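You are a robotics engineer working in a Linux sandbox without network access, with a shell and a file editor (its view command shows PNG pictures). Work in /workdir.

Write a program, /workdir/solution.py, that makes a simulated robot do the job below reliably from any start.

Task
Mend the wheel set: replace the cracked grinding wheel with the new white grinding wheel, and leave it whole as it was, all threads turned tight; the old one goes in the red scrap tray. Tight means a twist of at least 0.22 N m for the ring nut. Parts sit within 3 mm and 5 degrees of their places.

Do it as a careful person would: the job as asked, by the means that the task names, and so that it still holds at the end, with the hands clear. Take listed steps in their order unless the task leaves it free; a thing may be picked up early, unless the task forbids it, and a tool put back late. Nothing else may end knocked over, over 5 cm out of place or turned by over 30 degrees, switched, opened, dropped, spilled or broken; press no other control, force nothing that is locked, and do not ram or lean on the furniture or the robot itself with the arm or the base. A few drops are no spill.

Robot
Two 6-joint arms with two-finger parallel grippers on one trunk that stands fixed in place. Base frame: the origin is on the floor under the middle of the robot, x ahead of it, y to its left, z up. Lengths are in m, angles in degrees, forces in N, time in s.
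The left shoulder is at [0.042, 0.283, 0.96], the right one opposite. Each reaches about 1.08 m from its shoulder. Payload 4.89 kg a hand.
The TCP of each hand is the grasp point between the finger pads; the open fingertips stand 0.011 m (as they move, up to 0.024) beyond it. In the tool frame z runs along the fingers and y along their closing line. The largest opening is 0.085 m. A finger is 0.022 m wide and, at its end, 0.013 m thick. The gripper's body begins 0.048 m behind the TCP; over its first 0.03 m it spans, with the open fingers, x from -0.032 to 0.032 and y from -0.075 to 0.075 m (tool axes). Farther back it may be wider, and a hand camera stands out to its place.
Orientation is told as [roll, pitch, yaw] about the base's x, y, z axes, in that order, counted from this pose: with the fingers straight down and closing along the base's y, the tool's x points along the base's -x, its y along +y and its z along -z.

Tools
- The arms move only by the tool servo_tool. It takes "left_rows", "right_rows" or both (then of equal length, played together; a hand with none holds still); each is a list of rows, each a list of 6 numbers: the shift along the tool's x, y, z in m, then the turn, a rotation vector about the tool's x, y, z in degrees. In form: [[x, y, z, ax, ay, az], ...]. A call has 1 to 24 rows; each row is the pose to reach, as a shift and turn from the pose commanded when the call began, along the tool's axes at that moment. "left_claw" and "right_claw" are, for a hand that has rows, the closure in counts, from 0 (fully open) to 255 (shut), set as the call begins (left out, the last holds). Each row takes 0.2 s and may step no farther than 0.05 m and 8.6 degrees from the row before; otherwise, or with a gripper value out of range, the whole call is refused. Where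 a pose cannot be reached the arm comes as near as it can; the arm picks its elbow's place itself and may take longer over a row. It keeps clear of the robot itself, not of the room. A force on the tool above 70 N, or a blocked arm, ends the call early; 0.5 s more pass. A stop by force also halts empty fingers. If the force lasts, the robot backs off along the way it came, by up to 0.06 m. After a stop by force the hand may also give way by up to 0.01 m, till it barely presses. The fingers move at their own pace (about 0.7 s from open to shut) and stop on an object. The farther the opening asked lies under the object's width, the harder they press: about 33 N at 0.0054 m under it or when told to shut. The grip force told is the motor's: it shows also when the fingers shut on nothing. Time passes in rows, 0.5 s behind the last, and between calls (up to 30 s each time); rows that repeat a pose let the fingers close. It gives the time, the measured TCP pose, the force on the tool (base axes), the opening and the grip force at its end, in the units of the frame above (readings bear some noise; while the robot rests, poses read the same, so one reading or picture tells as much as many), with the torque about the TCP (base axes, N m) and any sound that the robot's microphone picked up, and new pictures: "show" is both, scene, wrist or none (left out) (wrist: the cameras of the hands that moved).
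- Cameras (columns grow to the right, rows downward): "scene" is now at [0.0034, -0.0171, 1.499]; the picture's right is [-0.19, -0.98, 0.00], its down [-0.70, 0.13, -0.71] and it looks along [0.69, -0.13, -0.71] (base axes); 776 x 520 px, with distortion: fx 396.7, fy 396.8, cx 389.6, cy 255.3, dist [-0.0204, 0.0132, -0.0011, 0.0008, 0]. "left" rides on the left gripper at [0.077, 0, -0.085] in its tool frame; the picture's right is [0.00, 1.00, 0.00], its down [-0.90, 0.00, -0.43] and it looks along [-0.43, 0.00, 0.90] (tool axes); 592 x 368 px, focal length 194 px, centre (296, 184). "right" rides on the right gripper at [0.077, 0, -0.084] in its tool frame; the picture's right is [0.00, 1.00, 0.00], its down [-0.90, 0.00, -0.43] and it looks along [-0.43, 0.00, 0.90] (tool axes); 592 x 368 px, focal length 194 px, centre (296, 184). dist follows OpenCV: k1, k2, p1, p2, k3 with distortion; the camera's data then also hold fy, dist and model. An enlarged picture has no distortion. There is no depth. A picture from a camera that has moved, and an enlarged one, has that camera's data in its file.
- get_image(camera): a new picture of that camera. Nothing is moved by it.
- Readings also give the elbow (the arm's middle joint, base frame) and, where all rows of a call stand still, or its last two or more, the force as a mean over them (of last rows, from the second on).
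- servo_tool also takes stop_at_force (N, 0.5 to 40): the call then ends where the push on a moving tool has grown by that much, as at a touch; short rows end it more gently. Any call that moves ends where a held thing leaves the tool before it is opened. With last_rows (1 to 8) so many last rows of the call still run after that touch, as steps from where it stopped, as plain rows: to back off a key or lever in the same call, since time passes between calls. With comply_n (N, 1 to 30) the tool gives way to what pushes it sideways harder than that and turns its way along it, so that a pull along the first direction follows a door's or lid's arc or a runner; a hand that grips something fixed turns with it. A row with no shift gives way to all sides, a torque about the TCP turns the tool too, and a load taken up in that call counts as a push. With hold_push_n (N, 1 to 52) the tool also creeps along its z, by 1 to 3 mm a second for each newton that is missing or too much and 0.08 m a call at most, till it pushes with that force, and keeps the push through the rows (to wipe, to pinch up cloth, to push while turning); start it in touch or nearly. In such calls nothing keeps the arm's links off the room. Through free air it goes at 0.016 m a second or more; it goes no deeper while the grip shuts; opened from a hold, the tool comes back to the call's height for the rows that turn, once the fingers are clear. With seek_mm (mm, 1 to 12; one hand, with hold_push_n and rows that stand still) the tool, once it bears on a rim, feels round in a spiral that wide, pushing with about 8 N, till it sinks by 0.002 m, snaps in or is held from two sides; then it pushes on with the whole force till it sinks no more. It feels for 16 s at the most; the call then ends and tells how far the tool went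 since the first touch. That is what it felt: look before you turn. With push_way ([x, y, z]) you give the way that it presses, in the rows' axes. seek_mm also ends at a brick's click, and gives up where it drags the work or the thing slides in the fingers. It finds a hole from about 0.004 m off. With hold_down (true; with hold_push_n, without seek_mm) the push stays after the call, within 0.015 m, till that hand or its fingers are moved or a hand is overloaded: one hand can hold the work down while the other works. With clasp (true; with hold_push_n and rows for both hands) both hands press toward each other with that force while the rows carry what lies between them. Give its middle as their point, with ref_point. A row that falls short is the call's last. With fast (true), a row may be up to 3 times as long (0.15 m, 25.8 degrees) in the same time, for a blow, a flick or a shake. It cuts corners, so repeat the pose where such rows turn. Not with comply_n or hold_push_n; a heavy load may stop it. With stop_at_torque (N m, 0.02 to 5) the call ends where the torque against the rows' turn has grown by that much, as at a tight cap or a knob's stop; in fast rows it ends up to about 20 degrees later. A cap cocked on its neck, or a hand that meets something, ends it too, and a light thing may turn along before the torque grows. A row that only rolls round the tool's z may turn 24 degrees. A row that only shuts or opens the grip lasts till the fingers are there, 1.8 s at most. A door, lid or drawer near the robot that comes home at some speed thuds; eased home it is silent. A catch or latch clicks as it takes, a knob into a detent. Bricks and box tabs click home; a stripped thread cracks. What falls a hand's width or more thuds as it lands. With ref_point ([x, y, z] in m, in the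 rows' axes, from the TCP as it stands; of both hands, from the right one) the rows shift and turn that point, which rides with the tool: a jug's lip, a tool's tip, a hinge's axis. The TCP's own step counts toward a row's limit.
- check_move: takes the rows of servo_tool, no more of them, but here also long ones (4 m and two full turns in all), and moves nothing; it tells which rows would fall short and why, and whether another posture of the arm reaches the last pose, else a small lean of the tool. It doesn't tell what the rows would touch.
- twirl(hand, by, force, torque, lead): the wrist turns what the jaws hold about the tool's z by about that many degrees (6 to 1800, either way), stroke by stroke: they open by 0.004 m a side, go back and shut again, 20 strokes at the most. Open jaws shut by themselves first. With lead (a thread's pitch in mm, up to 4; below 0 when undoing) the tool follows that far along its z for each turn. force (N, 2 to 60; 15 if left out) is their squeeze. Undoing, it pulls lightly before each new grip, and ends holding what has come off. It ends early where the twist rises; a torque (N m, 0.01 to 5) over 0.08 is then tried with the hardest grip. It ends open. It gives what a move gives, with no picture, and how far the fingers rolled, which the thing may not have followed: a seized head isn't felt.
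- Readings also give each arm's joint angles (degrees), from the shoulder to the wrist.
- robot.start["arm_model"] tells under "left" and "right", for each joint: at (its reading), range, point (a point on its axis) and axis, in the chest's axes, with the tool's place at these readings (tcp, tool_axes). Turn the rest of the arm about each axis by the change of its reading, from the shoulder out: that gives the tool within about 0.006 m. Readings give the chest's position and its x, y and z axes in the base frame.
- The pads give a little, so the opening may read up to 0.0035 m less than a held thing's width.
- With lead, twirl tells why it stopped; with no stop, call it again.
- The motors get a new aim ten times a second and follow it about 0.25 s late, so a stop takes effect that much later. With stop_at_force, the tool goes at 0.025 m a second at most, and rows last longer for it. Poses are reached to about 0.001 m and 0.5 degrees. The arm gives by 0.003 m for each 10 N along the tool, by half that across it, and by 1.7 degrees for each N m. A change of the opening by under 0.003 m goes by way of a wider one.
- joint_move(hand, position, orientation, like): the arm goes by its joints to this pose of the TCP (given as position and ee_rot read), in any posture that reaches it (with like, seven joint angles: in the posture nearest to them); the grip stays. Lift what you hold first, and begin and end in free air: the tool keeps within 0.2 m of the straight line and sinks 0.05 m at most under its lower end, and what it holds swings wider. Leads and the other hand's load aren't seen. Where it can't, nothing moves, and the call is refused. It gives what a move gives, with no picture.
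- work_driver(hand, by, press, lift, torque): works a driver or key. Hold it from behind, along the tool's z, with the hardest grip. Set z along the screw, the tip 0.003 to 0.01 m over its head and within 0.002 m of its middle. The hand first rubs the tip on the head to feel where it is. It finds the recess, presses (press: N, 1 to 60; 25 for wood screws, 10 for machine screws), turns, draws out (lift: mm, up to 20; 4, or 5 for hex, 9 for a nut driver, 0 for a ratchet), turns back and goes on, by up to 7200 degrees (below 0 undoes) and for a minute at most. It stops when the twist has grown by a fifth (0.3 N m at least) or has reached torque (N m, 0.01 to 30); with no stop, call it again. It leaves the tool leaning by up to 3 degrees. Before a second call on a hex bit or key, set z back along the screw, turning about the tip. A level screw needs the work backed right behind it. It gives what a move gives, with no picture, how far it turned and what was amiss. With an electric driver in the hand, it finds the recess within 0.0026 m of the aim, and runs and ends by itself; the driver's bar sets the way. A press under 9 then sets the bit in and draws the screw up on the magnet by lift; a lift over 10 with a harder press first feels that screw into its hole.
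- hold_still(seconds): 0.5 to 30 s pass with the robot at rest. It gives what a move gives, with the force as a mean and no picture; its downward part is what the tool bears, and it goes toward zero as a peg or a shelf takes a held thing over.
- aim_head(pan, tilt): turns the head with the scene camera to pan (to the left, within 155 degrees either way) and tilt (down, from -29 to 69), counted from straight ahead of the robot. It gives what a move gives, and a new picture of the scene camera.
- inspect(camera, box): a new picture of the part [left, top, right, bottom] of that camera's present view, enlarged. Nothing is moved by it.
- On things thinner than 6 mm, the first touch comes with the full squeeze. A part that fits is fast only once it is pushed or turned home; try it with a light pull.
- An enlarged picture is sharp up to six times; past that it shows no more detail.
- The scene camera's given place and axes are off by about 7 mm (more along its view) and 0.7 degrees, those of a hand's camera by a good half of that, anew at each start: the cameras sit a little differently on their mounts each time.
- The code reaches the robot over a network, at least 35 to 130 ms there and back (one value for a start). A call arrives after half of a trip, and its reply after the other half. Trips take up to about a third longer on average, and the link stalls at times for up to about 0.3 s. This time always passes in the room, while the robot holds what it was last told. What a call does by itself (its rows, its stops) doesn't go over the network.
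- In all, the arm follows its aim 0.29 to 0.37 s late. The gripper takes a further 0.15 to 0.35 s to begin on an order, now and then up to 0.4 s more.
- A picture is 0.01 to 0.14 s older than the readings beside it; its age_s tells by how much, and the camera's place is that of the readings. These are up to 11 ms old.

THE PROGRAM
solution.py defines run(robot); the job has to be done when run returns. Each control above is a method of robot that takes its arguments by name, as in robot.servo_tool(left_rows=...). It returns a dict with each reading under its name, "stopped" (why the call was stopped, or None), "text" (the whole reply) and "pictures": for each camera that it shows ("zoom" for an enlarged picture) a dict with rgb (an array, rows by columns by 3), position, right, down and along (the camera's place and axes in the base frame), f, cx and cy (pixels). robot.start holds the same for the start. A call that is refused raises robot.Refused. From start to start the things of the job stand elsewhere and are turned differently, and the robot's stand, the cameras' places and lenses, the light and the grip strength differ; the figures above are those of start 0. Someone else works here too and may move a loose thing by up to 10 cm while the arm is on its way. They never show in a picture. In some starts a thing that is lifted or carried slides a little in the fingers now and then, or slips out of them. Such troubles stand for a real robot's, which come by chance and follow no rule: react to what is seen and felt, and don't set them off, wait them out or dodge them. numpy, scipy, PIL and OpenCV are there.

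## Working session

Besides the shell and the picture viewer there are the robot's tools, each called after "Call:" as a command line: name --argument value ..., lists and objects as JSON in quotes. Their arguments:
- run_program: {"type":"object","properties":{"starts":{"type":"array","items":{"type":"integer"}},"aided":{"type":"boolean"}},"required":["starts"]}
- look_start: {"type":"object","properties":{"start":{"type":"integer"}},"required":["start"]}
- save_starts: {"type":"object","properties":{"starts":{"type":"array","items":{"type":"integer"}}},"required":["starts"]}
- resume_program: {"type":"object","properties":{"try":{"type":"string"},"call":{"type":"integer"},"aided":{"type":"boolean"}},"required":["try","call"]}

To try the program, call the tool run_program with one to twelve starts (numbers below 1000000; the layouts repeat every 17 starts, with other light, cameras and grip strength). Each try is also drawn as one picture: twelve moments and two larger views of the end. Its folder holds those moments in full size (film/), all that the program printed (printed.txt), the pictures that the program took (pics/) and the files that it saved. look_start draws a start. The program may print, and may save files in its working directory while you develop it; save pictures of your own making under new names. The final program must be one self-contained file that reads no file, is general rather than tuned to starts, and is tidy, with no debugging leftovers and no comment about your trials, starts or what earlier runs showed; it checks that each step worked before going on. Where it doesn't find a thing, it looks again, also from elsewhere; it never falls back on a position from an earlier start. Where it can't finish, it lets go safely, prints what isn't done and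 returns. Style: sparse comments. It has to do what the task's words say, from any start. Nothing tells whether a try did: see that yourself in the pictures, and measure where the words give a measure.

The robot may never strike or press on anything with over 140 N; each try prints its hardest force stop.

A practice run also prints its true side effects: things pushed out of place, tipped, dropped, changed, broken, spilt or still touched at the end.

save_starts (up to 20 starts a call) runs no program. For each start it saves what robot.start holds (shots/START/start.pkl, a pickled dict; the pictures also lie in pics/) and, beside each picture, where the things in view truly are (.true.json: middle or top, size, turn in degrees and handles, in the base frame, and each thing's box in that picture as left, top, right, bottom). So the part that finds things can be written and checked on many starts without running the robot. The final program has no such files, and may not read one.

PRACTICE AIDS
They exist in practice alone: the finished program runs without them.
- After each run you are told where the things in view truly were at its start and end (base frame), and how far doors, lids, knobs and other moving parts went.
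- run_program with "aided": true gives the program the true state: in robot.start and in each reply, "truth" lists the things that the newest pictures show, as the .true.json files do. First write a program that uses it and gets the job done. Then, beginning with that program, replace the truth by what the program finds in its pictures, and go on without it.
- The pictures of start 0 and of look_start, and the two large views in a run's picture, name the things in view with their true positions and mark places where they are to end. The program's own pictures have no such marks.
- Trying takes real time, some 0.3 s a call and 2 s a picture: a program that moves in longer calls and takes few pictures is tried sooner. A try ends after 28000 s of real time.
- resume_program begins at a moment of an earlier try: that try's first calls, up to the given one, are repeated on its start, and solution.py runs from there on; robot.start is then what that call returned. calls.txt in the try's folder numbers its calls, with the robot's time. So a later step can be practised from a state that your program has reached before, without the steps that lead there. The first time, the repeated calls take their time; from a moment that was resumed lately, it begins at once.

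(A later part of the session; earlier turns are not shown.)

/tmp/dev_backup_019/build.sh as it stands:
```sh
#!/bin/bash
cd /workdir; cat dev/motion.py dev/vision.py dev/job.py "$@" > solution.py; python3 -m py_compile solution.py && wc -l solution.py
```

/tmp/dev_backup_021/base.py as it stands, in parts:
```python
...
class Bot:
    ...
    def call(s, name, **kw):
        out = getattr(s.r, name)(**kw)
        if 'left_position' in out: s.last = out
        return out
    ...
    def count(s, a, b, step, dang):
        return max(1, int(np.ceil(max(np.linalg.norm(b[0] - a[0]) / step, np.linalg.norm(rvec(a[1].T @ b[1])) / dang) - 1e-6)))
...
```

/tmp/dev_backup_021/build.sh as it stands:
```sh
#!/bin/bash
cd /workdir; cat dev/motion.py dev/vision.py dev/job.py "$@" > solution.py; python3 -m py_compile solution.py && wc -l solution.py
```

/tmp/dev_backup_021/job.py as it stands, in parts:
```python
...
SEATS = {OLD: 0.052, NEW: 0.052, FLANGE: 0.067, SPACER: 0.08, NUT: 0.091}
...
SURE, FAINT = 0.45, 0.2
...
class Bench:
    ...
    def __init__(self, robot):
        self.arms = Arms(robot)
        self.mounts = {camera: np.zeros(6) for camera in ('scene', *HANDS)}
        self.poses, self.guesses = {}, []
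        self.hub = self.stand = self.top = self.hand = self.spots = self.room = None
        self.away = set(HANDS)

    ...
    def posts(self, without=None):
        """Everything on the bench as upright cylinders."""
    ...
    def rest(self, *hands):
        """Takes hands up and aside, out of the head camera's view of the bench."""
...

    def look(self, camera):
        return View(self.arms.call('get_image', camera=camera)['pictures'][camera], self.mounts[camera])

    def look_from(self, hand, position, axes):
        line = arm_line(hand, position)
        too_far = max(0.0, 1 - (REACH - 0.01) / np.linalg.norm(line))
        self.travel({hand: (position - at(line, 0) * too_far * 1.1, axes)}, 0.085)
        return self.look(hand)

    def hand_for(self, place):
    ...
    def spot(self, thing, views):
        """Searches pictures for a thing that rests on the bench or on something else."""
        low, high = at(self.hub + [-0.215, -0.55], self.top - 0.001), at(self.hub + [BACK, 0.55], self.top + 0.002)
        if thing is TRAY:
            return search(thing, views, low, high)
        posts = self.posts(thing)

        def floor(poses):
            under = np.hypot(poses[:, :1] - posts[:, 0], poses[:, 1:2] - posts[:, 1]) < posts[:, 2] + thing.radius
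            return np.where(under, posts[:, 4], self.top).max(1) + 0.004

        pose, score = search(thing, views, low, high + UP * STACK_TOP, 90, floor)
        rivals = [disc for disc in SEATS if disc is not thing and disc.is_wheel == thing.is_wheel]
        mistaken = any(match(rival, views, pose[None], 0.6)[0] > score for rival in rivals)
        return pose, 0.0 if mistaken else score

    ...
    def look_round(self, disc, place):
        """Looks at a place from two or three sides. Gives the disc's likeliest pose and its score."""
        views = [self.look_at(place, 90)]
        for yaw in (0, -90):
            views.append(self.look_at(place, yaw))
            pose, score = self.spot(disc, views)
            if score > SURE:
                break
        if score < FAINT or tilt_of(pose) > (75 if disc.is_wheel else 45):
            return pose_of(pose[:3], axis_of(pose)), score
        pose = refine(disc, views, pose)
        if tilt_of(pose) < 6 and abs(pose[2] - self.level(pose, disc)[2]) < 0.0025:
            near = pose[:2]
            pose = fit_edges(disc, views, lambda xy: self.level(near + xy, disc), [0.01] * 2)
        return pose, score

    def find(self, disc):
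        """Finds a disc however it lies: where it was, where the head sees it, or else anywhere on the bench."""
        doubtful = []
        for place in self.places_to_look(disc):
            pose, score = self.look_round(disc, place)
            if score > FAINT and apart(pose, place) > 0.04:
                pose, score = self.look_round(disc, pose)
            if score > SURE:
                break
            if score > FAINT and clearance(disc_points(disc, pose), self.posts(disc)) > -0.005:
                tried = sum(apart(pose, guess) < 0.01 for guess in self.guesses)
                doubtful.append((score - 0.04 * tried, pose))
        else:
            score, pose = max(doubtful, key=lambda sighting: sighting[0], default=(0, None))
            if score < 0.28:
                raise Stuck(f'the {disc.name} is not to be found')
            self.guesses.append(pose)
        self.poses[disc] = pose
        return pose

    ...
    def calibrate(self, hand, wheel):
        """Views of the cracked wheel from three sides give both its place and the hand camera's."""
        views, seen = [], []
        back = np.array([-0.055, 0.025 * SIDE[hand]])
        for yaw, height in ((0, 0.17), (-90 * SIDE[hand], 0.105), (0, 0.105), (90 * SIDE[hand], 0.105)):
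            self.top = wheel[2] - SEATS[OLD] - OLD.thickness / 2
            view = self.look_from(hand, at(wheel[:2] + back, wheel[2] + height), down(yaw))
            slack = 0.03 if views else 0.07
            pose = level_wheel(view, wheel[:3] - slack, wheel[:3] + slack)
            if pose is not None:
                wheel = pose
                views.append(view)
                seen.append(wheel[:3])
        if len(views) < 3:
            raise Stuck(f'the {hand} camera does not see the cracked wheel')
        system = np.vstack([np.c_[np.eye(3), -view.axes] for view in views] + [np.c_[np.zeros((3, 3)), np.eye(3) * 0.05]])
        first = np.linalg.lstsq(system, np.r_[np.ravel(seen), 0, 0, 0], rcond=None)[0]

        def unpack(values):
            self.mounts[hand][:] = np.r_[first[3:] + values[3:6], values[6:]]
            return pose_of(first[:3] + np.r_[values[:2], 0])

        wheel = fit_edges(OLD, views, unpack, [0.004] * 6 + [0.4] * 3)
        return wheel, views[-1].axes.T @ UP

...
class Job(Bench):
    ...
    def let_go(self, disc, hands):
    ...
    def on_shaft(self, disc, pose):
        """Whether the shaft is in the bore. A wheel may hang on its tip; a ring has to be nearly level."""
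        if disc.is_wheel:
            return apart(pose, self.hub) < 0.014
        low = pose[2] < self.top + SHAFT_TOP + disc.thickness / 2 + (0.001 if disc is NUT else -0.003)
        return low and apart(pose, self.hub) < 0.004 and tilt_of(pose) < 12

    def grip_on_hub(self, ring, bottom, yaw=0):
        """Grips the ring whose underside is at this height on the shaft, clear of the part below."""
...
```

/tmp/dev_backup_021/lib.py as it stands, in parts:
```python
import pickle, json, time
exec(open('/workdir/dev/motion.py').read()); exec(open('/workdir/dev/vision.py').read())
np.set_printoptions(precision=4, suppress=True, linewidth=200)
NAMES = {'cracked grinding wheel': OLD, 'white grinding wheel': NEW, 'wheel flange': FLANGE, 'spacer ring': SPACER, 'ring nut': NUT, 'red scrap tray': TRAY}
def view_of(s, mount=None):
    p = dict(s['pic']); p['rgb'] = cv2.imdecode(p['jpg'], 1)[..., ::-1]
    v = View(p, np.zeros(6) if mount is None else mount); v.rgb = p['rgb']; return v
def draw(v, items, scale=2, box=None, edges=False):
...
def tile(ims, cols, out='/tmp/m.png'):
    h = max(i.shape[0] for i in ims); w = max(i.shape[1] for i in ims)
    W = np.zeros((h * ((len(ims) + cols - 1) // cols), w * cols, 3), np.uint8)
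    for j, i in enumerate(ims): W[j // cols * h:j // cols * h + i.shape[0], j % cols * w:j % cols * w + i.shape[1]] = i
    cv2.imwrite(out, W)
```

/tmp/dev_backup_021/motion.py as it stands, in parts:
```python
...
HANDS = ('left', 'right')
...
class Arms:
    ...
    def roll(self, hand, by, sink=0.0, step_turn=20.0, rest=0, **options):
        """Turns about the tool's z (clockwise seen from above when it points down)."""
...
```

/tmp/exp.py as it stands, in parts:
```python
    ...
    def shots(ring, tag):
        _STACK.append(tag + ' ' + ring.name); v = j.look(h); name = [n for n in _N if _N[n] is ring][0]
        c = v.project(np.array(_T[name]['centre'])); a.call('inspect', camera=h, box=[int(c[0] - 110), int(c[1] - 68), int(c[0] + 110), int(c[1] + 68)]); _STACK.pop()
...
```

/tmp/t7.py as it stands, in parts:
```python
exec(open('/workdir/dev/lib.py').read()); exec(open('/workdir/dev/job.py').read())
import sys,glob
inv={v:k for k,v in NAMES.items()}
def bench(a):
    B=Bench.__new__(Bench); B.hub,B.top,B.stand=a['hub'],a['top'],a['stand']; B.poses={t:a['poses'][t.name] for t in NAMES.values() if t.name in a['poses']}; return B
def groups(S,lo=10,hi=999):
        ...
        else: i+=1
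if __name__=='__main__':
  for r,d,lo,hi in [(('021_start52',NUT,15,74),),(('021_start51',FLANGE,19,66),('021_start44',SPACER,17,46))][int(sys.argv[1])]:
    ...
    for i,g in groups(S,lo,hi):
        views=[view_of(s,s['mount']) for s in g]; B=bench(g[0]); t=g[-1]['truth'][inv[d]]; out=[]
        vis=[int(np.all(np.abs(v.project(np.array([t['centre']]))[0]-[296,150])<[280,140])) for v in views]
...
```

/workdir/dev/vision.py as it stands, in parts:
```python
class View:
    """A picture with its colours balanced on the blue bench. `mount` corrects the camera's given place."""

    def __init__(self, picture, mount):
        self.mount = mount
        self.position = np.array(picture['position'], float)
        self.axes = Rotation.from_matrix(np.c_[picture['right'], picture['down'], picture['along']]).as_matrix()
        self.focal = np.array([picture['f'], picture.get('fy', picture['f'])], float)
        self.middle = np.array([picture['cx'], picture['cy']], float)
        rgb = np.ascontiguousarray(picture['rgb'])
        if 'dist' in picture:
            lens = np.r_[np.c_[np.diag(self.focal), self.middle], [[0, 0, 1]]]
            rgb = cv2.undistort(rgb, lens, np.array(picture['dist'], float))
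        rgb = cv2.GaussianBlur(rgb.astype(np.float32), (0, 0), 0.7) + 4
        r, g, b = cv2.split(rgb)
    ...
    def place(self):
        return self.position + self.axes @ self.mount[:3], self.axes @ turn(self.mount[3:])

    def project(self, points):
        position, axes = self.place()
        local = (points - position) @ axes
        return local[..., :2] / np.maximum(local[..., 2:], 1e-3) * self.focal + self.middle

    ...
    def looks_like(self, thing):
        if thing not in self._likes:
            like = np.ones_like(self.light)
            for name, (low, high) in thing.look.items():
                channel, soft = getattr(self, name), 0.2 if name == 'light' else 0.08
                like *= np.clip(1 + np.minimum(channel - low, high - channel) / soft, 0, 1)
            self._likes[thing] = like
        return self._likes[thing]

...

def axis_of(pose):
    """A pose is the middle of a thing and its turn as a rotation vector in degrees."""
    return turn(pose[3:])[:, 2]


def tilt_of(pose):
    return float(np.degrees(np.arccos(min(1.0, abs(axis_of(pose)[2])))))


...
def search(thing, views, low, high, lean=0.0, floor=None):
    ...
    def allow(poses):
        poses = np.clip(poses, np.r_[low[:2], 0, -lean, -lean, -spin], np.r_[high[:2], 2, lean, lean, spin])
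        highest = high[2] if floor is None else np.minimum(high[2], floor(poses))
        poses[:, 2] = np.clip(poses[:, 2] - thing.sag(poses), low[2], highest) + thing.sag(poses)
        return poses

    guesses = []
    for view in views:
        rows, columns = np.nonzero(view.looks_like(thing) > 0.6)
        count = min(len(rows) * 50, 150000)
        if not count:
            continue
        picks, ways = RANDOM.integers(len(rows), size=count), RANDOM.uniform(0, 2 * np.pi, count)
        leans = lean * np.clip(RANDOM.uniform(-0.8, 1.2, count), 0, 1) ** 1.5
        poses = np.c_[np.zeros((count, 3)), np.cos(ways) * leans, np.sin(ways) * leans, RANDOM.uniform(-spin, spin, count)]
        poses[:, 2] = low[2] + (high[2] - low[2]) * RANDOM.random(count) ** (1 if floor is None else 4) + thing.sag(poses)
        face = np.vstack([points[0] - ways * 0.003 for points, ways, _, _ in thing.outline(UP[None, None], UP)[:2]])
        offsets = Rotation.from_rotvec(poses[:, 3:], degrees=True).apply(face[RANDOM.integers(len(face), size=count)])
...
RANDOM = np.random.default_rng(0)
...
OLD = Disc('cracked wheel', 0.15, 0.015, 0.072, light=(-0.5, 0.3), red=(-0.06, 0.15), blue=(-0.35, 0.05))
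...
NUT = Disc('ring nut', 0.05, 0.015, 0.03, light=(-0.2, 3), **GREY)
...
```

```bash
cd /workdir && python3 - <<'EOF'
p='dev/vision.py'; s=open(p).read()
def rep(a,b):
    global s
    assert s.count(a)==1,(a,s.count(a)); s=s.replace(a,b)
rep('''    """A picture with its colours balanced on the blue bench. `mount` corrects the camera's given place."""

    def __init__(self, picture, mount):
        self.mount = mount
''','''    """A picture with its colours balanced on the blue bench.
    `mount` corrects the camera's given place, and `clear` marks the pixels that the gripper leaves free."""

    def __init__(self, picture, mount, clear=True):
        self.mount, self.clear = mount, clear
''')
rep("like = np.ones_like(self.light)\n","like = np.ones_like(self.light) * self.clear\n")
rep('''        highest = high[2] if floor is None else np.minimum(high[2], floor(poses))
''','''        highest = high[2]
        if floor is not None:
            highest, leans = np.minimum(highest, floor(poses)), np.linalg.norm(poses[:, 3:5], axis=1)
            nothing_to_lean_on = highest < low[2] + 0.006
            poses[:, 3:5] *= np.where(nothing_to_lean_on, 90 * (leans > 45) / np.maximum(leans, 1), 1)[:, None]
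''')
open(p,'w').write(s)
p='dev/job.py'; s=open(p).read()
rep("        self.poses, self.guesses = {}, []\n","        self.clear = dict.fromkeys(HANDS, True)\n        self.poses, self.guesses = {}, []\n")
rep('''    def look(self, camera):
        return View(self.arms.call('get_image', camera=camera)['pictures'][camera], self.mounts[camera])
''','''    def look(self, camera, clear=True):
        return View(self.arms.call('get_image', camera=camera)['pictures'][camera], self.mounts[camera], clear)
''')
rep('''axes)}, 0.085)
        return self.look(hand)
''','''axes)}, 0.085)
        return self.look(hand, self.clear[hand])
''')
rep('''        rivals = [disc for disc in SEATS if disc is not thing and disc.is_wheel == thing.is_wheel]
''','''        # The cracked wheel is no rival: in shade the white one looks as grey.
        rivals = [disc for disc in SEATS if disc not in (thing, OLD) and disc.is_wheel == thing.is_wheel]
''')
rep("self.posts(disc)) > -0.005:","self.posts(disc)) > -0.0065:")
rep('''        system = np.vstack([np.c_[np.eye(3), -view.axes]''','''        always_dark = np.max([view.light for view in views], axis=0) < -0.3
        self.clear[hand] = cv2.dilate(always_dark.astype(np.uint8), np.ones((5, 5))) == 0
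        system = np.vstack([np.c_[np.eye(3), -view.axes]''')
open(p,'w').write(s)
p='dev/lib.py'; s=open(p).read()
rep("def view_of(s, mount=None):","def clear_of(S, cam):\n    vs = [view_of(s) for s in S if s['cam'] == cam and 'calibrate' in s['tag']]\n    return cv2.dilate((np.max([v.light for v in vs], axis=0) < -0.3).astype(np.uint8), np.ones((5, 5))) == 0\ndef view_of(s, mount=None, clear=True):")
rep("else mount); v.rgb","else mount, clear); v.rgb")
open(p,'w').write(s)
EOF
cat > /tmp/t8.py <<'EOF'
exec(open('/workdir/dev/lib.py').read())
ims=[]
for r in range(42,54):
    S=pickle.load(open(f'/workdir/runs/021_start{r}/shots.pkl','rb')); cam=HANDS[r%2]
    c=clear_of(S,cam); s=[s for s in S if s['cam']==cam and 'calibrate' in s['tag']][-1]; im=view_of(s).rgb[...,::-1].copy(); im[~c]=im[~c]//2+np.array([127,0,127],np.uint8); ims.append(cv2.resize(im,None,fx=.8,fy=.8))
tile(ims,4)
EOF
python3 /tmp/t8.py
sed -i "s/views=\[view_of(s,s\['mount'\]) for s in g\]/views=[view_of(s,s['mount'],clear_of(S,s['cam'])) for s in g]/" /tmp/t7.py
(python3 /tmp/t7.py 0 > /tmp/o0.txt 2>&1 &  python3 /tmp/t7.py 1 > /tmp/o1.txt 2>&1; wait); cat /tmp/o0.txt /tmp/o1.txt
```

```text
021_start52 15 [1, 1, 0] 0.61 e4 t90 a25  1.7s | 0.46 e9 t87 a34  2.3s
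021_start52 18 [1, 1, 1] 0.73 e2 t90 a20  1.3s | 0.73 e2 t90 a20  1.9s
021_start52 23 [1, 1, 1] 0.31 e164 t20 a130  FALSE@[-0.01, -0.01, 0.1] 1.4s | 0.58 e1 t90 a20  2.1s
021_start52 26 [1, 1, 1] 0.60 e10 t78 a31  1.7s | 0.66 e2 t90 a20  2.3s
021_start52 29 [1, 1, 1] 0.38 e20 t82 a17  FALSE@[-0.08, 0.13, 0.03] 1.7s | 0.74 e2 t90 a20  2.4s
021_start52 32 [1, 1, 1] 0.70 e4 t90 a22  1.5s | 0.67 e4 t90 a20  2.1s
021_start52 35 [1, 1, 1] 0.47 e164 t73 a26  FALSE@[0.01, -0.0, 0.1] 1.5s | 0.65 e2 t90 a21  2.4s
021_start52 38 [1, 1, 1] 0.73 e3 t90 a21  1.5s | 0.72 e2 t90 a20  2.1s
021_start52 41 [1, 1, 1] 0.78 e1 t90 a19  1.6s | 0.74 e1 t90 a19  2.3s
021_start52 44 [1, 1, 1] 0.72 e1 t90 a20  1.4s | 0.72 e1 t90 a20  2.5s
021_start52 47 [0, 1, 0] 0.71 e8 t84 a28  1.7s | 0.47 e8 t86 a27  2.3s
021_start52 50 [0, 0, 0] 0.23 e412 t21 a128  FALSE@[0.03, -0.28, 0.05] 1.8s | 0.23 e332 t21 a30  FALSE@[0.03, -0.2, 0.05] 2.4s
021_start52 53 [1, 1, 1] 0.64 e2 t90 a22  1.6s | 0.64 e2 t90 a19  1.9s
021_start52 56 [1, 1, 1] 0.67 e4 t90 a21  1.4s | 0.68 e1 t90 a19  2.1s
021_start52 59 [0, 1, 0] 0.30 e366 t4 a136  FALSE@[-0.06, -0.25, 0.05] 1.4s | 0.27 e326 t21 a50  FALSE@[-0.05, -0.21, 0.05] 2.1s
021_start52 62 [0, 1, 0] 0.29 e360 t32 a26  FALSE@[-0.05, -0.25, 0.03] 1.3s | 0.26 e360 t32 a14  FALSE@[-0.05, -0.25, 0.03] 2.2s
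021_start52 65 [0, 1, 0] 0.43 e189 t33 a54  FALSE@[0.06, -0.02, 0.03] 1.1s | 0.29 e2 t90 a20  1.6s
021_start52 68 [0, 0, 0] 0.37 e173 t48 a108  FALSE@[0.06, 0.02, 0.02] 1.3s | 0.29 e168 t39 a128  FALSE@[0.07, 0.03, 0.02] 2.0s
021_start52 71 [0, 0, 0] 0.27 e357 t26 a173  FALSE@[-0.05, -0.24, 0.04] 1.3s | 0.25 e352 t28 a17  FALSE@[-0.05, -0.24, 0.04] 1.9s
021_start51 19 [1, 1, 1] 0.58 e2 t90 a90  1.3s | 0.55 e2 t90 a90  1.6s
021_start51 22 [1, 0, 1] 0.30 e385 t23 a132  FALSE@[0.05, 0.02, 0.02] 1.5s | 0.27 e3 t90 a90  2.2s
021_start51 27 [0, 0, 0] 0.20 e389 t90 a165  FALSE@[-0.21, 0.09, 0.03] 1.2s | 0.16 e347 t46 a13  FALSE@[0.01, -0.0, 0.05] 2.3s
021_start51 30 [0, 0, 0] 0.21 e395 t27 a103  FALSE@[0.01, 0.06, 0.05] 1.6s | 0.25 e357 t37 a89  FALSE@[-0.0, 0.02, 0.03] 2.3s
021_start51 33 [1, 1, 0] 0.44 e1 t90 a93  1.1s | 0.29 e1 t90 a93  1.9s
021_start51 36 [0, 1, 0] 0.27 e339 t33 a177  FALSE@[0.01, -0.01, 0.06] 1.1s | 0.20 e343 t31 a44  FALSE@[-0.01, 0.0, 0.08] 1.8s
021_start51 39 [0, 0, 0] 0.17 e330 t44 a70  FALSE@[-0.01, -0.01, 0.02] 1.3s | 0.19 e390 t33 a97  FALSE@[-0.01, 0.06, 0.04] 2.0s
021_start51 42 [0, 0, 0] 0.25 e302 t34 a1  FALSE@[-0.04, -0.02, 0.02] 0.7s | 0.14 e540 t18 a1  FALSE@[-0.13, 0.24, 0.01] 1.4s
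021_start51 45 [1, 0, 1] 0.26 e411 t90 a11  FALSE@[0.12, -0.0, 0.03] 1.6s | 0.20 e329 t30 a123  FALSE@[0.04, -0.04, 0.03] 2.6s
021_start51 48 [1, 1, 1] 0.53 e2 t90 a90  1.0s | 0.49 e2 t90 a91  1.2s
021_start51 51 [0, 0, 0] 0.24 e362 t36 a137  FALSE@[-0.04, 0.04, 0.04] 1.1s | 0.20 e360 t38 a140  FALSE@[-0.04, 0.04, 0.03] 1.7s
021_start51 54 [0, 0, 0] 0.21 e429 t46 a92  FALSE@[0.0, 0.1, 0.06] 1.3s | 0.20 e395 t20 a95  FALSE@[0.04, 0.04, 0.02] 1.8s
021_start51 57 [1, 1, 1] 0.52 e3 t90 a88  1.0s | 0.49 e2 t90 a91  1.9s
021_start51 60 [1, 1, 0] 0.25 e295 t19 a37  FALSE@[-0.04, -0.03, 0.05] 1.7s | 0.23 e289 t38 a131  FALSE@[-0.04, -0.04, 0.05] 2.2s
021_start51 63 [0, 0, 0] 0.17 e422 t40 a55  FALSE@[-0.0, 0.09, 0.05] 1.2s | 0.16 e720 t90 a116  FALSE@[-0.21, 0.42, 0.03] 1.7s
021_start44 17 [1, 1, 1] 0.69 e1 t90 a91  0.7s | 0.63 e1 t90 a91  1.3s
021_start44 22 [1, 1, 1] 0.60 e2 t90 a92  0.7s | 0.55 e3 t90 a89  1.3s
021_start44 25 [1, 0, 0] 0.00 e281 t28 a55  FALSE@[0.01, 0.0, 0.02] 0.5s | 0.00 e280 t25 a77  FALSE@[0.01, 0.0, 0.02] 0.9s
021_start44 28 [1, 1] 0.64 e2 t90 a93  0.8s | 0.64 e3 t90 a93  0.9s
021_start44 30 [1, 1, 1] 0.60 e1 t90 a91  0.7s | 0.51 e3 t90 a90  1.3s
021_start44 33 [0, 0, 0] 0.00 e272 t13 a97  FALSE@[-0.01, 0.01, 0.01] 0.6s | 0.00 e282 t9 a81  FALSE@[-0.0, 0.01, 0.06] 0.8s
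021_start44 36 [1, 0, 1] 0.36 e2 t90 a94  0.7s | 0.48 e3 t90 a86  1.1s
021_start44 39 [1, 1, 1] 0.59 e2 t90 a94  0.7s | 0.53 e1 t90 a89  1.2s
021_start44 42 [0, 0, 0] 0.00 e271 t9 a174  FALSE@[0.02, -0.03, 0.03] 0.6s | 0.00 e278 t8 a110  FALSE@[-0.01, 0.01, 0.06] 0.8s
021_start44 45 [1, 1, 1] 0.70 e1 t90 a91  0.7s | 0.66 e3 t90 a93  1.2s
```

View /tmp/m.png

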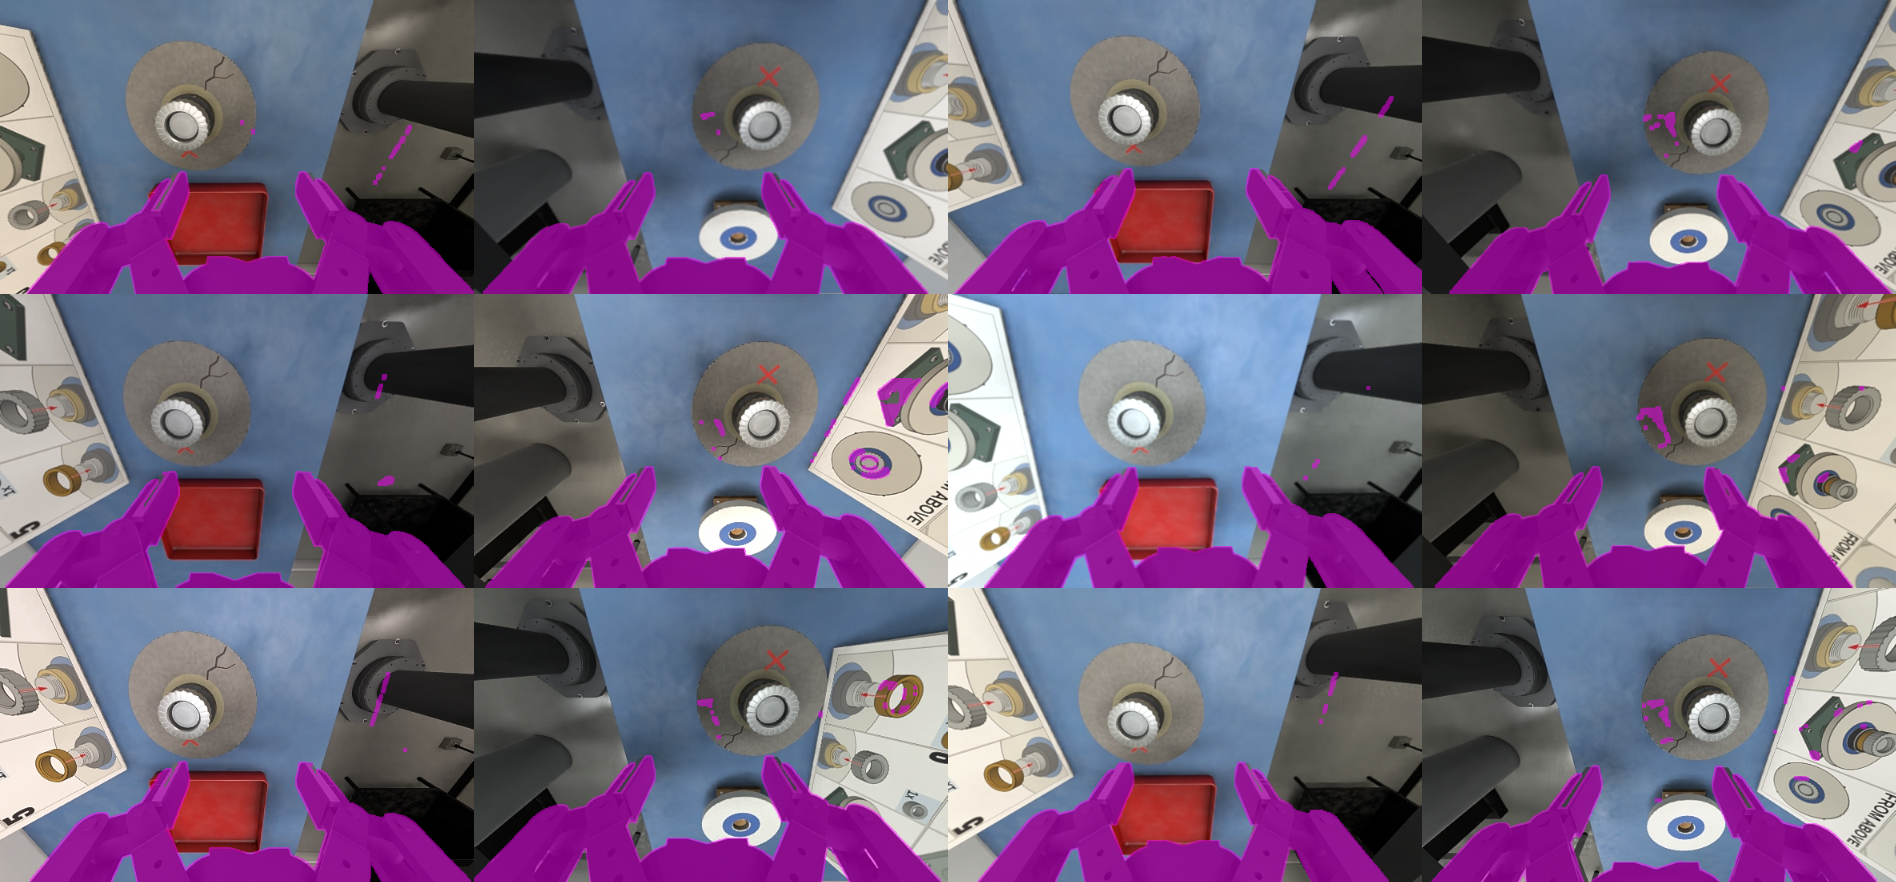

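```bash
cd /workdir && python3 - <<'EOF'
def rep(a,b):
    global s
    assert s.count(a)==1,(a,s.count(a)); s=s.replace(a,b)
p='dev/vision.py'; s=open(p).read()
rep('''        rows, columns = np.nonzero(view.looks_like(thing) > 0.6)
''','''        like = view.looks_like(thing)
        rows, columns = np.nonzero((like > 0.6) & (cv2.blur(like, (21, 21)) < 0.85))
''')
rep('''def axis_of(pose):''','''def clear_of_gripper(views):
    """The pixels outside the patches that are dark in all pictures of a hand's camera."""
    dark = (np.max([view.light for view in views], axis=0) < -0.4).astype(np.uint8)
    return cv2.dilate(cv2.erode(dark, np.ones((7, 7))), np.ones((11, 11))) == 0


def axis_of(pose):''')
open(p,'w').write(s)
p='dev/job.py'; s=open(p).read()
rep('''        always_dark = np.max([view.light for view in views], axis=0) < -0.3
        self.clear[hand] = cv2.dilate(always_dark.astype(np.uint8), np.ones((5, 5))) == 0
''','''        self.clear[hand] = clear_of_gripper(views)
''')
rep('''            if score > SURE:
                break
        if score < FAINT''','''            if score > SURE and tilt_of(pose) < 10:
                break
        if score < FAINT''')
open(p,'w').write(s)
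p='dev/lib.py'; s=open(p).read()
rep("return cv2.dilate((np.max([v.light for v in vs], axis=0) < -0.3).astype(np.uint8), np.ones((5, 5))) == 0","return clear_of_gripper(vs)")
open(p,'w').write(s)
EOF
python3 /tmp/t8.py
(python3 /tmp/t7.py 0 > /tmp/o0.txt 2>&1 &  python3 /tmp/t7.py 1 > /tmp/o1.txt 2>&1; wait); cat /tmp/o0.txt /tmp/o1.txt
```

```text
021_start52 15 [1, 1, 0] 0.64 e1 t90 a19  1.6s | 0.56 e1 t90 a19  2.3s
021_start52 18 [1, 1, 1] 0.73 e3 t90 a21  1.7s | 0.73 e2 t90 a20  2.2s
021_start52 23 [1, 1, 1] 0.59 e5 t90 a20  1.6s | 0.61 e2 t90 a21  2.3s
021_start52 26 [1, 1, 1] 0.66 e4 t90 a22  1.5s | 0.67 e5 t90 a22  2.1s
021_start52 29 [1, 1, 1] 0.74 e2 t90 a20  1.5s | 0.74 e2 t90 a20  2.1s
021_start52 32 [1, 1, 1] 0.70 e4 t90 a22  1.4s | 0.68 e5 t85 a22  2.3s
021_start52 35 [1, 1, 1] 0.50 e160 t67 a27  FALSE@[0.03, 0.01, 0.08] 1.6s | 0.65 e2 t90 a20  2.2s
021_start52 38 [1, 1, 1] 0.73 e3 t90 a21  1.6s | 0.72 e2 t90 a21  2.3s
021_start52 41 [1, 1, 1] 0.78 e1 t90 a19  1.5s | 0.74 e1 t90 a19  2.0s
021_start52 44 [1, 1, 1] 0.72 e1 t90 a20  1.6s | 0.72 e1 t90 a20  2.5s
021_start52 47 [0, 1, 0] 0.72 e9 t81 a30  1.4s | 0.47 e8 t85 a23  2.3s
021_start52 50 [0, 0, 0] 0.24 e411 t22 a130  FALSE@[0.03, -0.28, 0.05] 1.4s | 0.24 e412 t20 a130  FALSE@[0.04, -0.28, 0.04] 2.1s
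021_start52 53 [1, 1, 1] 0.71 e2 t90 a22  1.4s | 0.70 e4 t90 a17  2.3s
021_start52 56 [1, 1, 1] 0.68 e3 t90 a21  1.6s | 0.68 e1 t90 a19  2.2s
021_start52 59 [0, 1, 0] 0.30 e366 t6 a120  FALSE@[-0.06, -0.25, 0.05] 1.7s | 0.27 e316 t40 a6  FALSE@[-0.04, -0.2, 0.04] 2.2s
021_start52 62 [0, 1, 0] 0.29 e361 t33 a22  FALSE@[-0.05, -0.25, 0.03] 1.5s | 0.26 e359 t32 a23  FALSE@[-0.05, -0.24, 0.03] 2.2s
021_start52 65 [0, 1, 0] 0.43 e203 t33 a55  FALSE@[0.06, -0.03, 0.02] 1.3s | 0.29 e1 t90 a20  1.9s
021_start52 68 [0, 0, 0] 0.43 e167 t35 a129  FALSE@[0.06, 0.03, 0.02] 1.8s | 0.27 e350 t44 a103  FALSE@[-0.01, -0.23, 0.07] 2.4s
021_start52 71 [0, 0, 0] 0.27 e310 t30 a124  FALSE@[-0.03, -0.19, 0.04] 1.6s | 0.25 e410 t17 a65  FALSE@[-0.02, -0.29, 0.04] 2.3s
021_start51 19 [1, 1, 1] 0.58 e2 t90 a90  1.5s | 0.55 e2 t90 a90  2.1s
021_start51 22 [1, 0, 1] 0.31 e382 t25 a127  FALSE@[0.05, 0.02, 0.02] 1.6s | 0.28 e2 t90 a92  2.4s
021_start51 27 [0, 0, 0] 0.19 e337 t34 a136  FALSE@[0.01, -0.01, 0.05] 1.4s | 0.18 e398 t90 a164  FALSE@[-0.21, 0.1, 0.03] 2.3s
021_start51 30 [0, 0, 0] 0.22 e354 t37 a178  FALSE@[0.02, 0.0, 0.02] 1.4s | 0.26 e361 t37 a83  FALSE@[0.0, 0.02, 0.03] 2.4s
021_start51 33 [1, 1, 0] 0.43 e1 t90 a90  1.4s | 0.21 e345 t39 a176  FALSE@[0.01, -0.0, 0.06] 2.1s
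021_start51 36 [0, 1, 0] 0.26 e3 t90 a89  1.4s | 0.19 e339 t26 a56  FALSE@[-0.01, -0.01, 0.09] 2.0s
021_start51 39 [0, 0, 0] 0.17 e423 t90 a58  FALSE@[0.13, 0.0, 0.03] 1.5s | 0.19 e382 t33 a97  FALSE@[-0.02, 0.06, 0.03] 2.2s
021_start51 42 [0, 0, 0] 0.27 e308 t30 a2  FALSE@[-0.04, -0.02, 0.02] 1.2s | 0.17 e308 t28 a8  FALSE@[-0.04, -0.02, 0.02] 1.9s
021_start51 45 [1, 0, 1] 0.32 e411 t90 a11  FALSE@[0.12, -0.0, 0.03] 1.4s | 0.24 e346 t45 a89  FALSE@[-0.0, 0.01, 0.06] 2.2s
021_start51 48 [1, 1, 1] 0.54 e2 t90 a91  1.4s | 0.49 e2 t90 a91  2.1s
021_start51 51 [0, 0, 0] 0.26 e389 t27 a135  FALSE@[-0.05, 0.07, 0.07] 1.4s | 0.21 e362 t43 a130  FALSE@[-0.04, 0.04, 0.03] 2.4s
021_start51 54 [0, 0, 0] 0.20 e426 t29 a93  FALSE@[-0.02, 0.1, 0.07] 1.4s | 0.20 e395 t20 a96  FALSE@[0.04, 0.04, 0.02] 2.3s
021_start51 57 [1, 1, 1] 0.52 e3 t90 a89  1.4s | 0.49 e2 t90 a91  2.3s
021_start51 60 [1, 1, 0] 0.36 e5 t90 a83  1.6s | 0.23 e296 t26 a2  FALSE@[-0.02, -0.04, 0.02] 2.3s
021_start51 63 [0, 0, 0] 0.18 e562 t90 a44  FALSE@[-0.19, 0.27, 0.03] 1.6s | 0.16 e720 t90 a116  FALSE@[-0.21, 0.42, 0.03] 2.6s
021_start44 17 [1, 1, 1] 0.72 e1 t90 a91  0.8s | 0.65 e2 t90 a91  1.4s
021_start44 22 [1, 1, 1] 0.65 e2 t90 a93  0.7s | 0.58 e2 t90 a90  1.4s
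021_start44 25 [1, 0, 0] 0.00 e279 t26 a88  FALSE@[0.0, 0.0, 0.03] 0.6s | 0.00 e279 t27 a50  FALSE@[0.01, -0.0, 0.02] 0.9s
021_start44 28 [1, 1] 0.64 e2 t90 a93  0.8s | 0.64 e2 t90 a93  0.9s
021_start44 30 [1, 1, 1] 0.60 e1 t90 a91  0.8s | 0.56 e1 t90 a90  1.4s
021_start44 33 [0, 0, 0] 0.00 e255 t22 a46  FALSE@[-0.0, -0.03, 0.02] 0.7s | 0.00 e274 t14 a125  FALSE@[-0.01, 0.0, 0.06] 0.8s
021_start44 36 [1, 0, 1] 0.36 e4 t90 a94  0.7s | 0.48 e3 t90 a86  1.3s
021_start44 39 [1, 1, 1] 0.60 e2 t90 a93  0.8s | 0.57 e1 t90 a91  1.3s
021_start44 42 [0, 0, 0] 0.00 e277 t10 a9  FALSE@[0.05, -0.06, 0.01] 0.5s | 0.00 e272 t9 a156  FALSE@[-0.01, 0.0, 0.06] 0.8s
021_start44 45 [1, 1, 1] 0.70 e1 t90 a91  0.7s | 0.66 e3 t90 a93  1.2s
```

View /tmp/m.png

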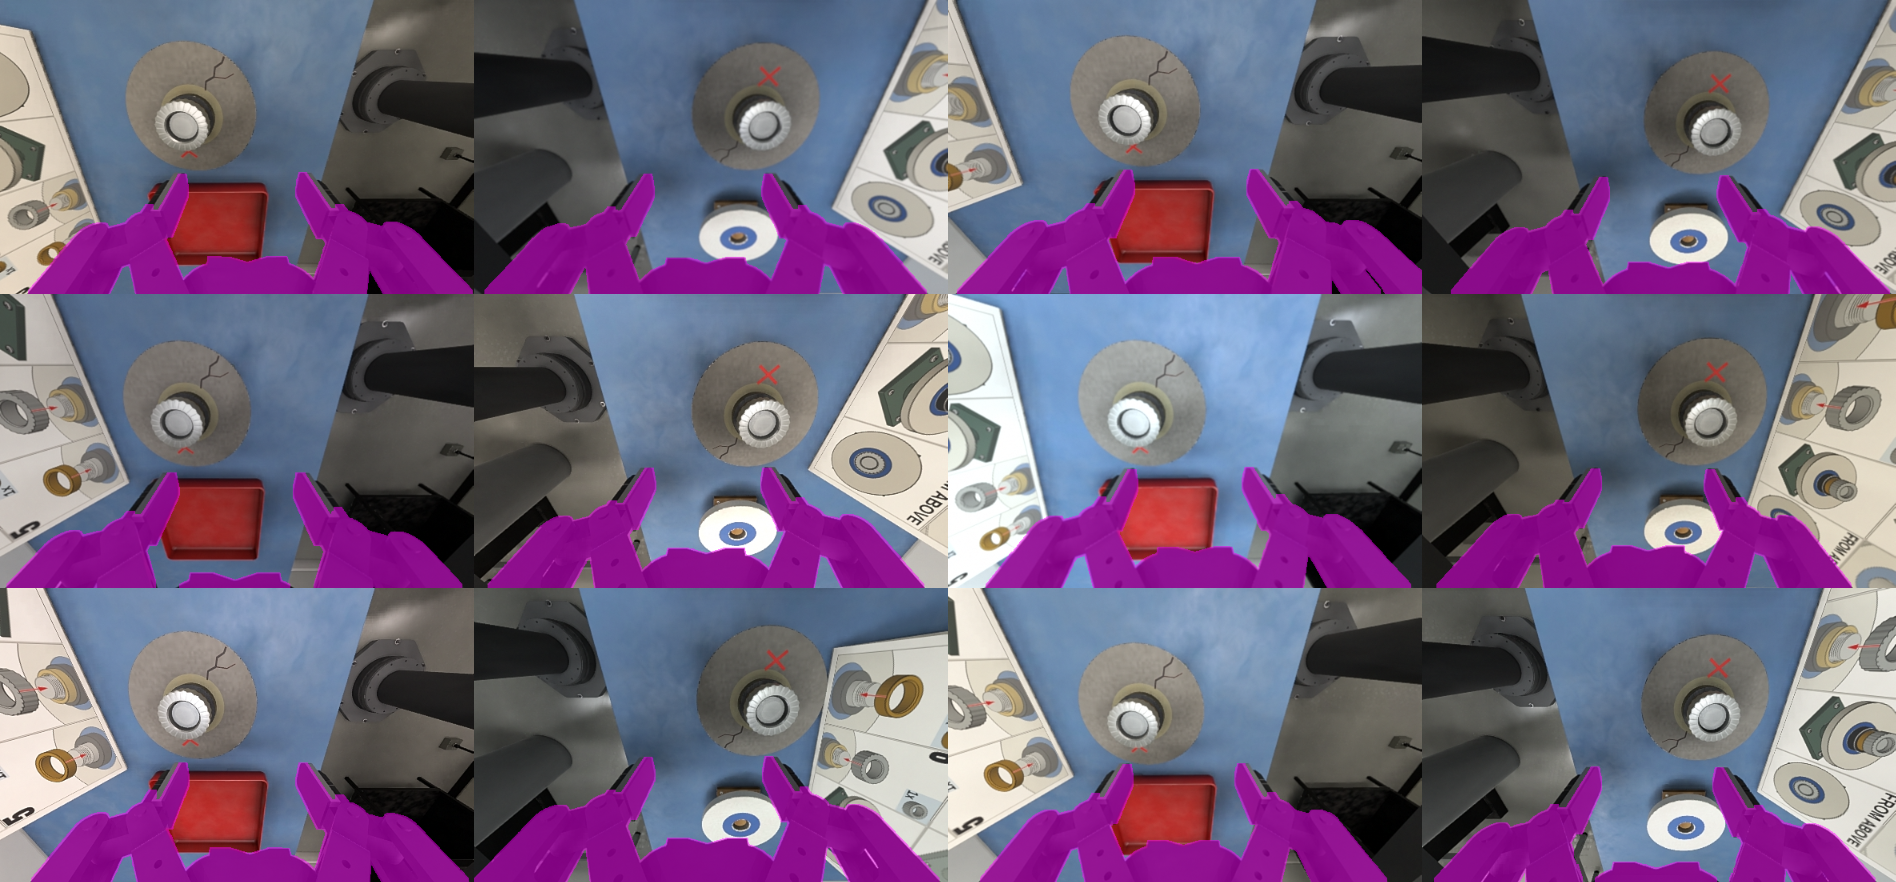

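```bash
cd /workdir && cat > /tmp/t9.py <<'EOF'
exec(open('/tmp/t7.py').read().split("if __name__")[0])
runs=sorted(glob.glob('/workdir/runs/021_*')+glob.glob('/workdir/runs/020_*'))[int(sys.argv[1])::2]
for r in runs:
    S=pickle.load(open(f'{r}/shots.pkl','rb')); C={h:clear_of(S,h) for h in HANDS}; n=0
    for i,g in groups(S):
        d=[x for x in SEATS if g[0]['tag'].endswith(x.name)][0]; t=g[-1]['truth'][inv[d]]
        views=[view_of(s,s['mount'],C[s['cam']]) for s in g]
        px=np.array([v.project(np.array([t['centre']]))[0] for v in views])
        if np.abs(px-[296,130]).max()>90 or inv[d] not in g[-1]['seen']: continue
        plain=t['tilt']%180==0 and t['centre'][2]<0.74
        if plain and RANDOM.random()<0.7: continue
        B=bench(g[0]); p,sc=B.spot(d,views); e=np.linalg.norm(p[:3]-t['centre'])
        print(r[-11:],i,len(g),d.name.replace(' ','_'),'%.2f e%.0f t%.0f/%d z%.3f'%(sc,e*1e3,tilt_of(p),t['tilt'],t['centre'][2]),'BAD'*int(e>0.005 or sc<0.47),flush=True)
EOF
(python3 /tmp/t9.py 0 > /tmp/o0.txt 2>&1 &  python3 /tmp/t9.py 1 > /tmp/o1.txt 2>&1; wait); cat /tmp/o0.txt /tmp/o1.txt > /tmp/o.txt; wc -l /tmp/o.txt; grep -E "BAD|Error" /tmp/o.txt; python3 - <<'EOF'
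import collections,numpy as np
d=collections.defaultdict(list)
for l in open('/tmp/o.txt'):
    w=l.split(); d[w[3]].append(float(w[4]))
for k,v in d.items(): print(k,len(v),np.percentile(v,[0,5,25,50,100]))
EOF
```

```text
233 /tmp/o.txt
020_start35 54 3 flange 0.44 e2 t1/0 z0.793 BAD
020_start39 31 3 cracked_wheel 0.39 e2 t61/61 z0.789 BAD
020_start39 36 3 cracked_wheel 0.44 e2 t61/61 z0.789 BAD
020_start39 39 3 cracked_wheel 0.39 e2 t61/61 z0.789 BAD
020_start39 45 3 cracked_wheel 0.45 e1 t61/61 z0.789 BAD
020_start39 51 3 cracked_wheel 0.42 e2 t61/61 z0.789 BAD
021_start43 52 3 white_wheel 0.23 e3 t58/57 z0.787 BAD
021_start43 57 3 white_wheel 0.44 e1 t58/57 z0.787 BAD
021_start43 60 3 white_wheel 0.41 e2 t57/57 z0.787 BAD
021_start43 65 2 white_wheel 0.45 e2 t55/57 z0.787 BAD
021_start45 49 3 white_wheel 0.32 e2 t57/58 z0.787 BAD
021_start45 54 3 white_wheel 0.44 e1 t58/58 z0.787 BAD
021_start45 57 3 white_wheel 0.38 e2 t57/58 z0.787 BAD
021_start45 62 3 white_wheel 0.41 e1 t56/58 z0.787 BAD
021_start45 70 3 white_wheel 0.43 e1 t58/58 z0.787 BAD
021_start45 75 3 white_wheel 0.42 e1 t58/58 z0.787 BAD
021_start45 81 3 white_wheel 0.42 e1 t58/58 z0.787 BAD
white_wheel 81 [0.23 0.41 0.8  0.84 0.88]
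ring_nut 24 [0.68   0.7015 0.8275 0.84   0.85  ]
cracked_wheel 67 [0.39  0.443 0.59  0.61  0.69 ]
spacer_ring 36 [0.55   0.5675 0.695  0.79   0.87  ]
flange 25 [0.44  0.492 0.55  0.58  0.61 ]
```

```bash
cd /workdir && cat > dev/hook.py <<'EOF'


# ---- practice only: measures the twist that the nut holds ----
def _HOOK(job):
    arms, hand = job.arms, job.hand
    if NUT not in job.poses or not job.on_shaft(NUT, job.poses[NUT]): return
    if not job.grip_on_hub(NUT, job.top + SEATS[NUT], -60): return
    out = []
    for _ in range(16):
        arms.roll(hand, -3.0, rest=2); out.append(round(arms.last[hand + '_wrist_torque'][2], 2))
    print('undo torque', out)
    job.let_go(NUT, [hand]); job.rest(*HANDS)
EOF
sed -i 's/^_SEED, _MAX, _P, _LATE, _EDGE = .*/_SEED, _MAX, _P, _LATE, _EDGE = 3, 4, (0.35, 0.3), 0.9, 0.7/' dev/inject.py && dev/build.sh dev/harness.py dev/inject.py dev/hook.py
```

```text
1345 solution.py
```

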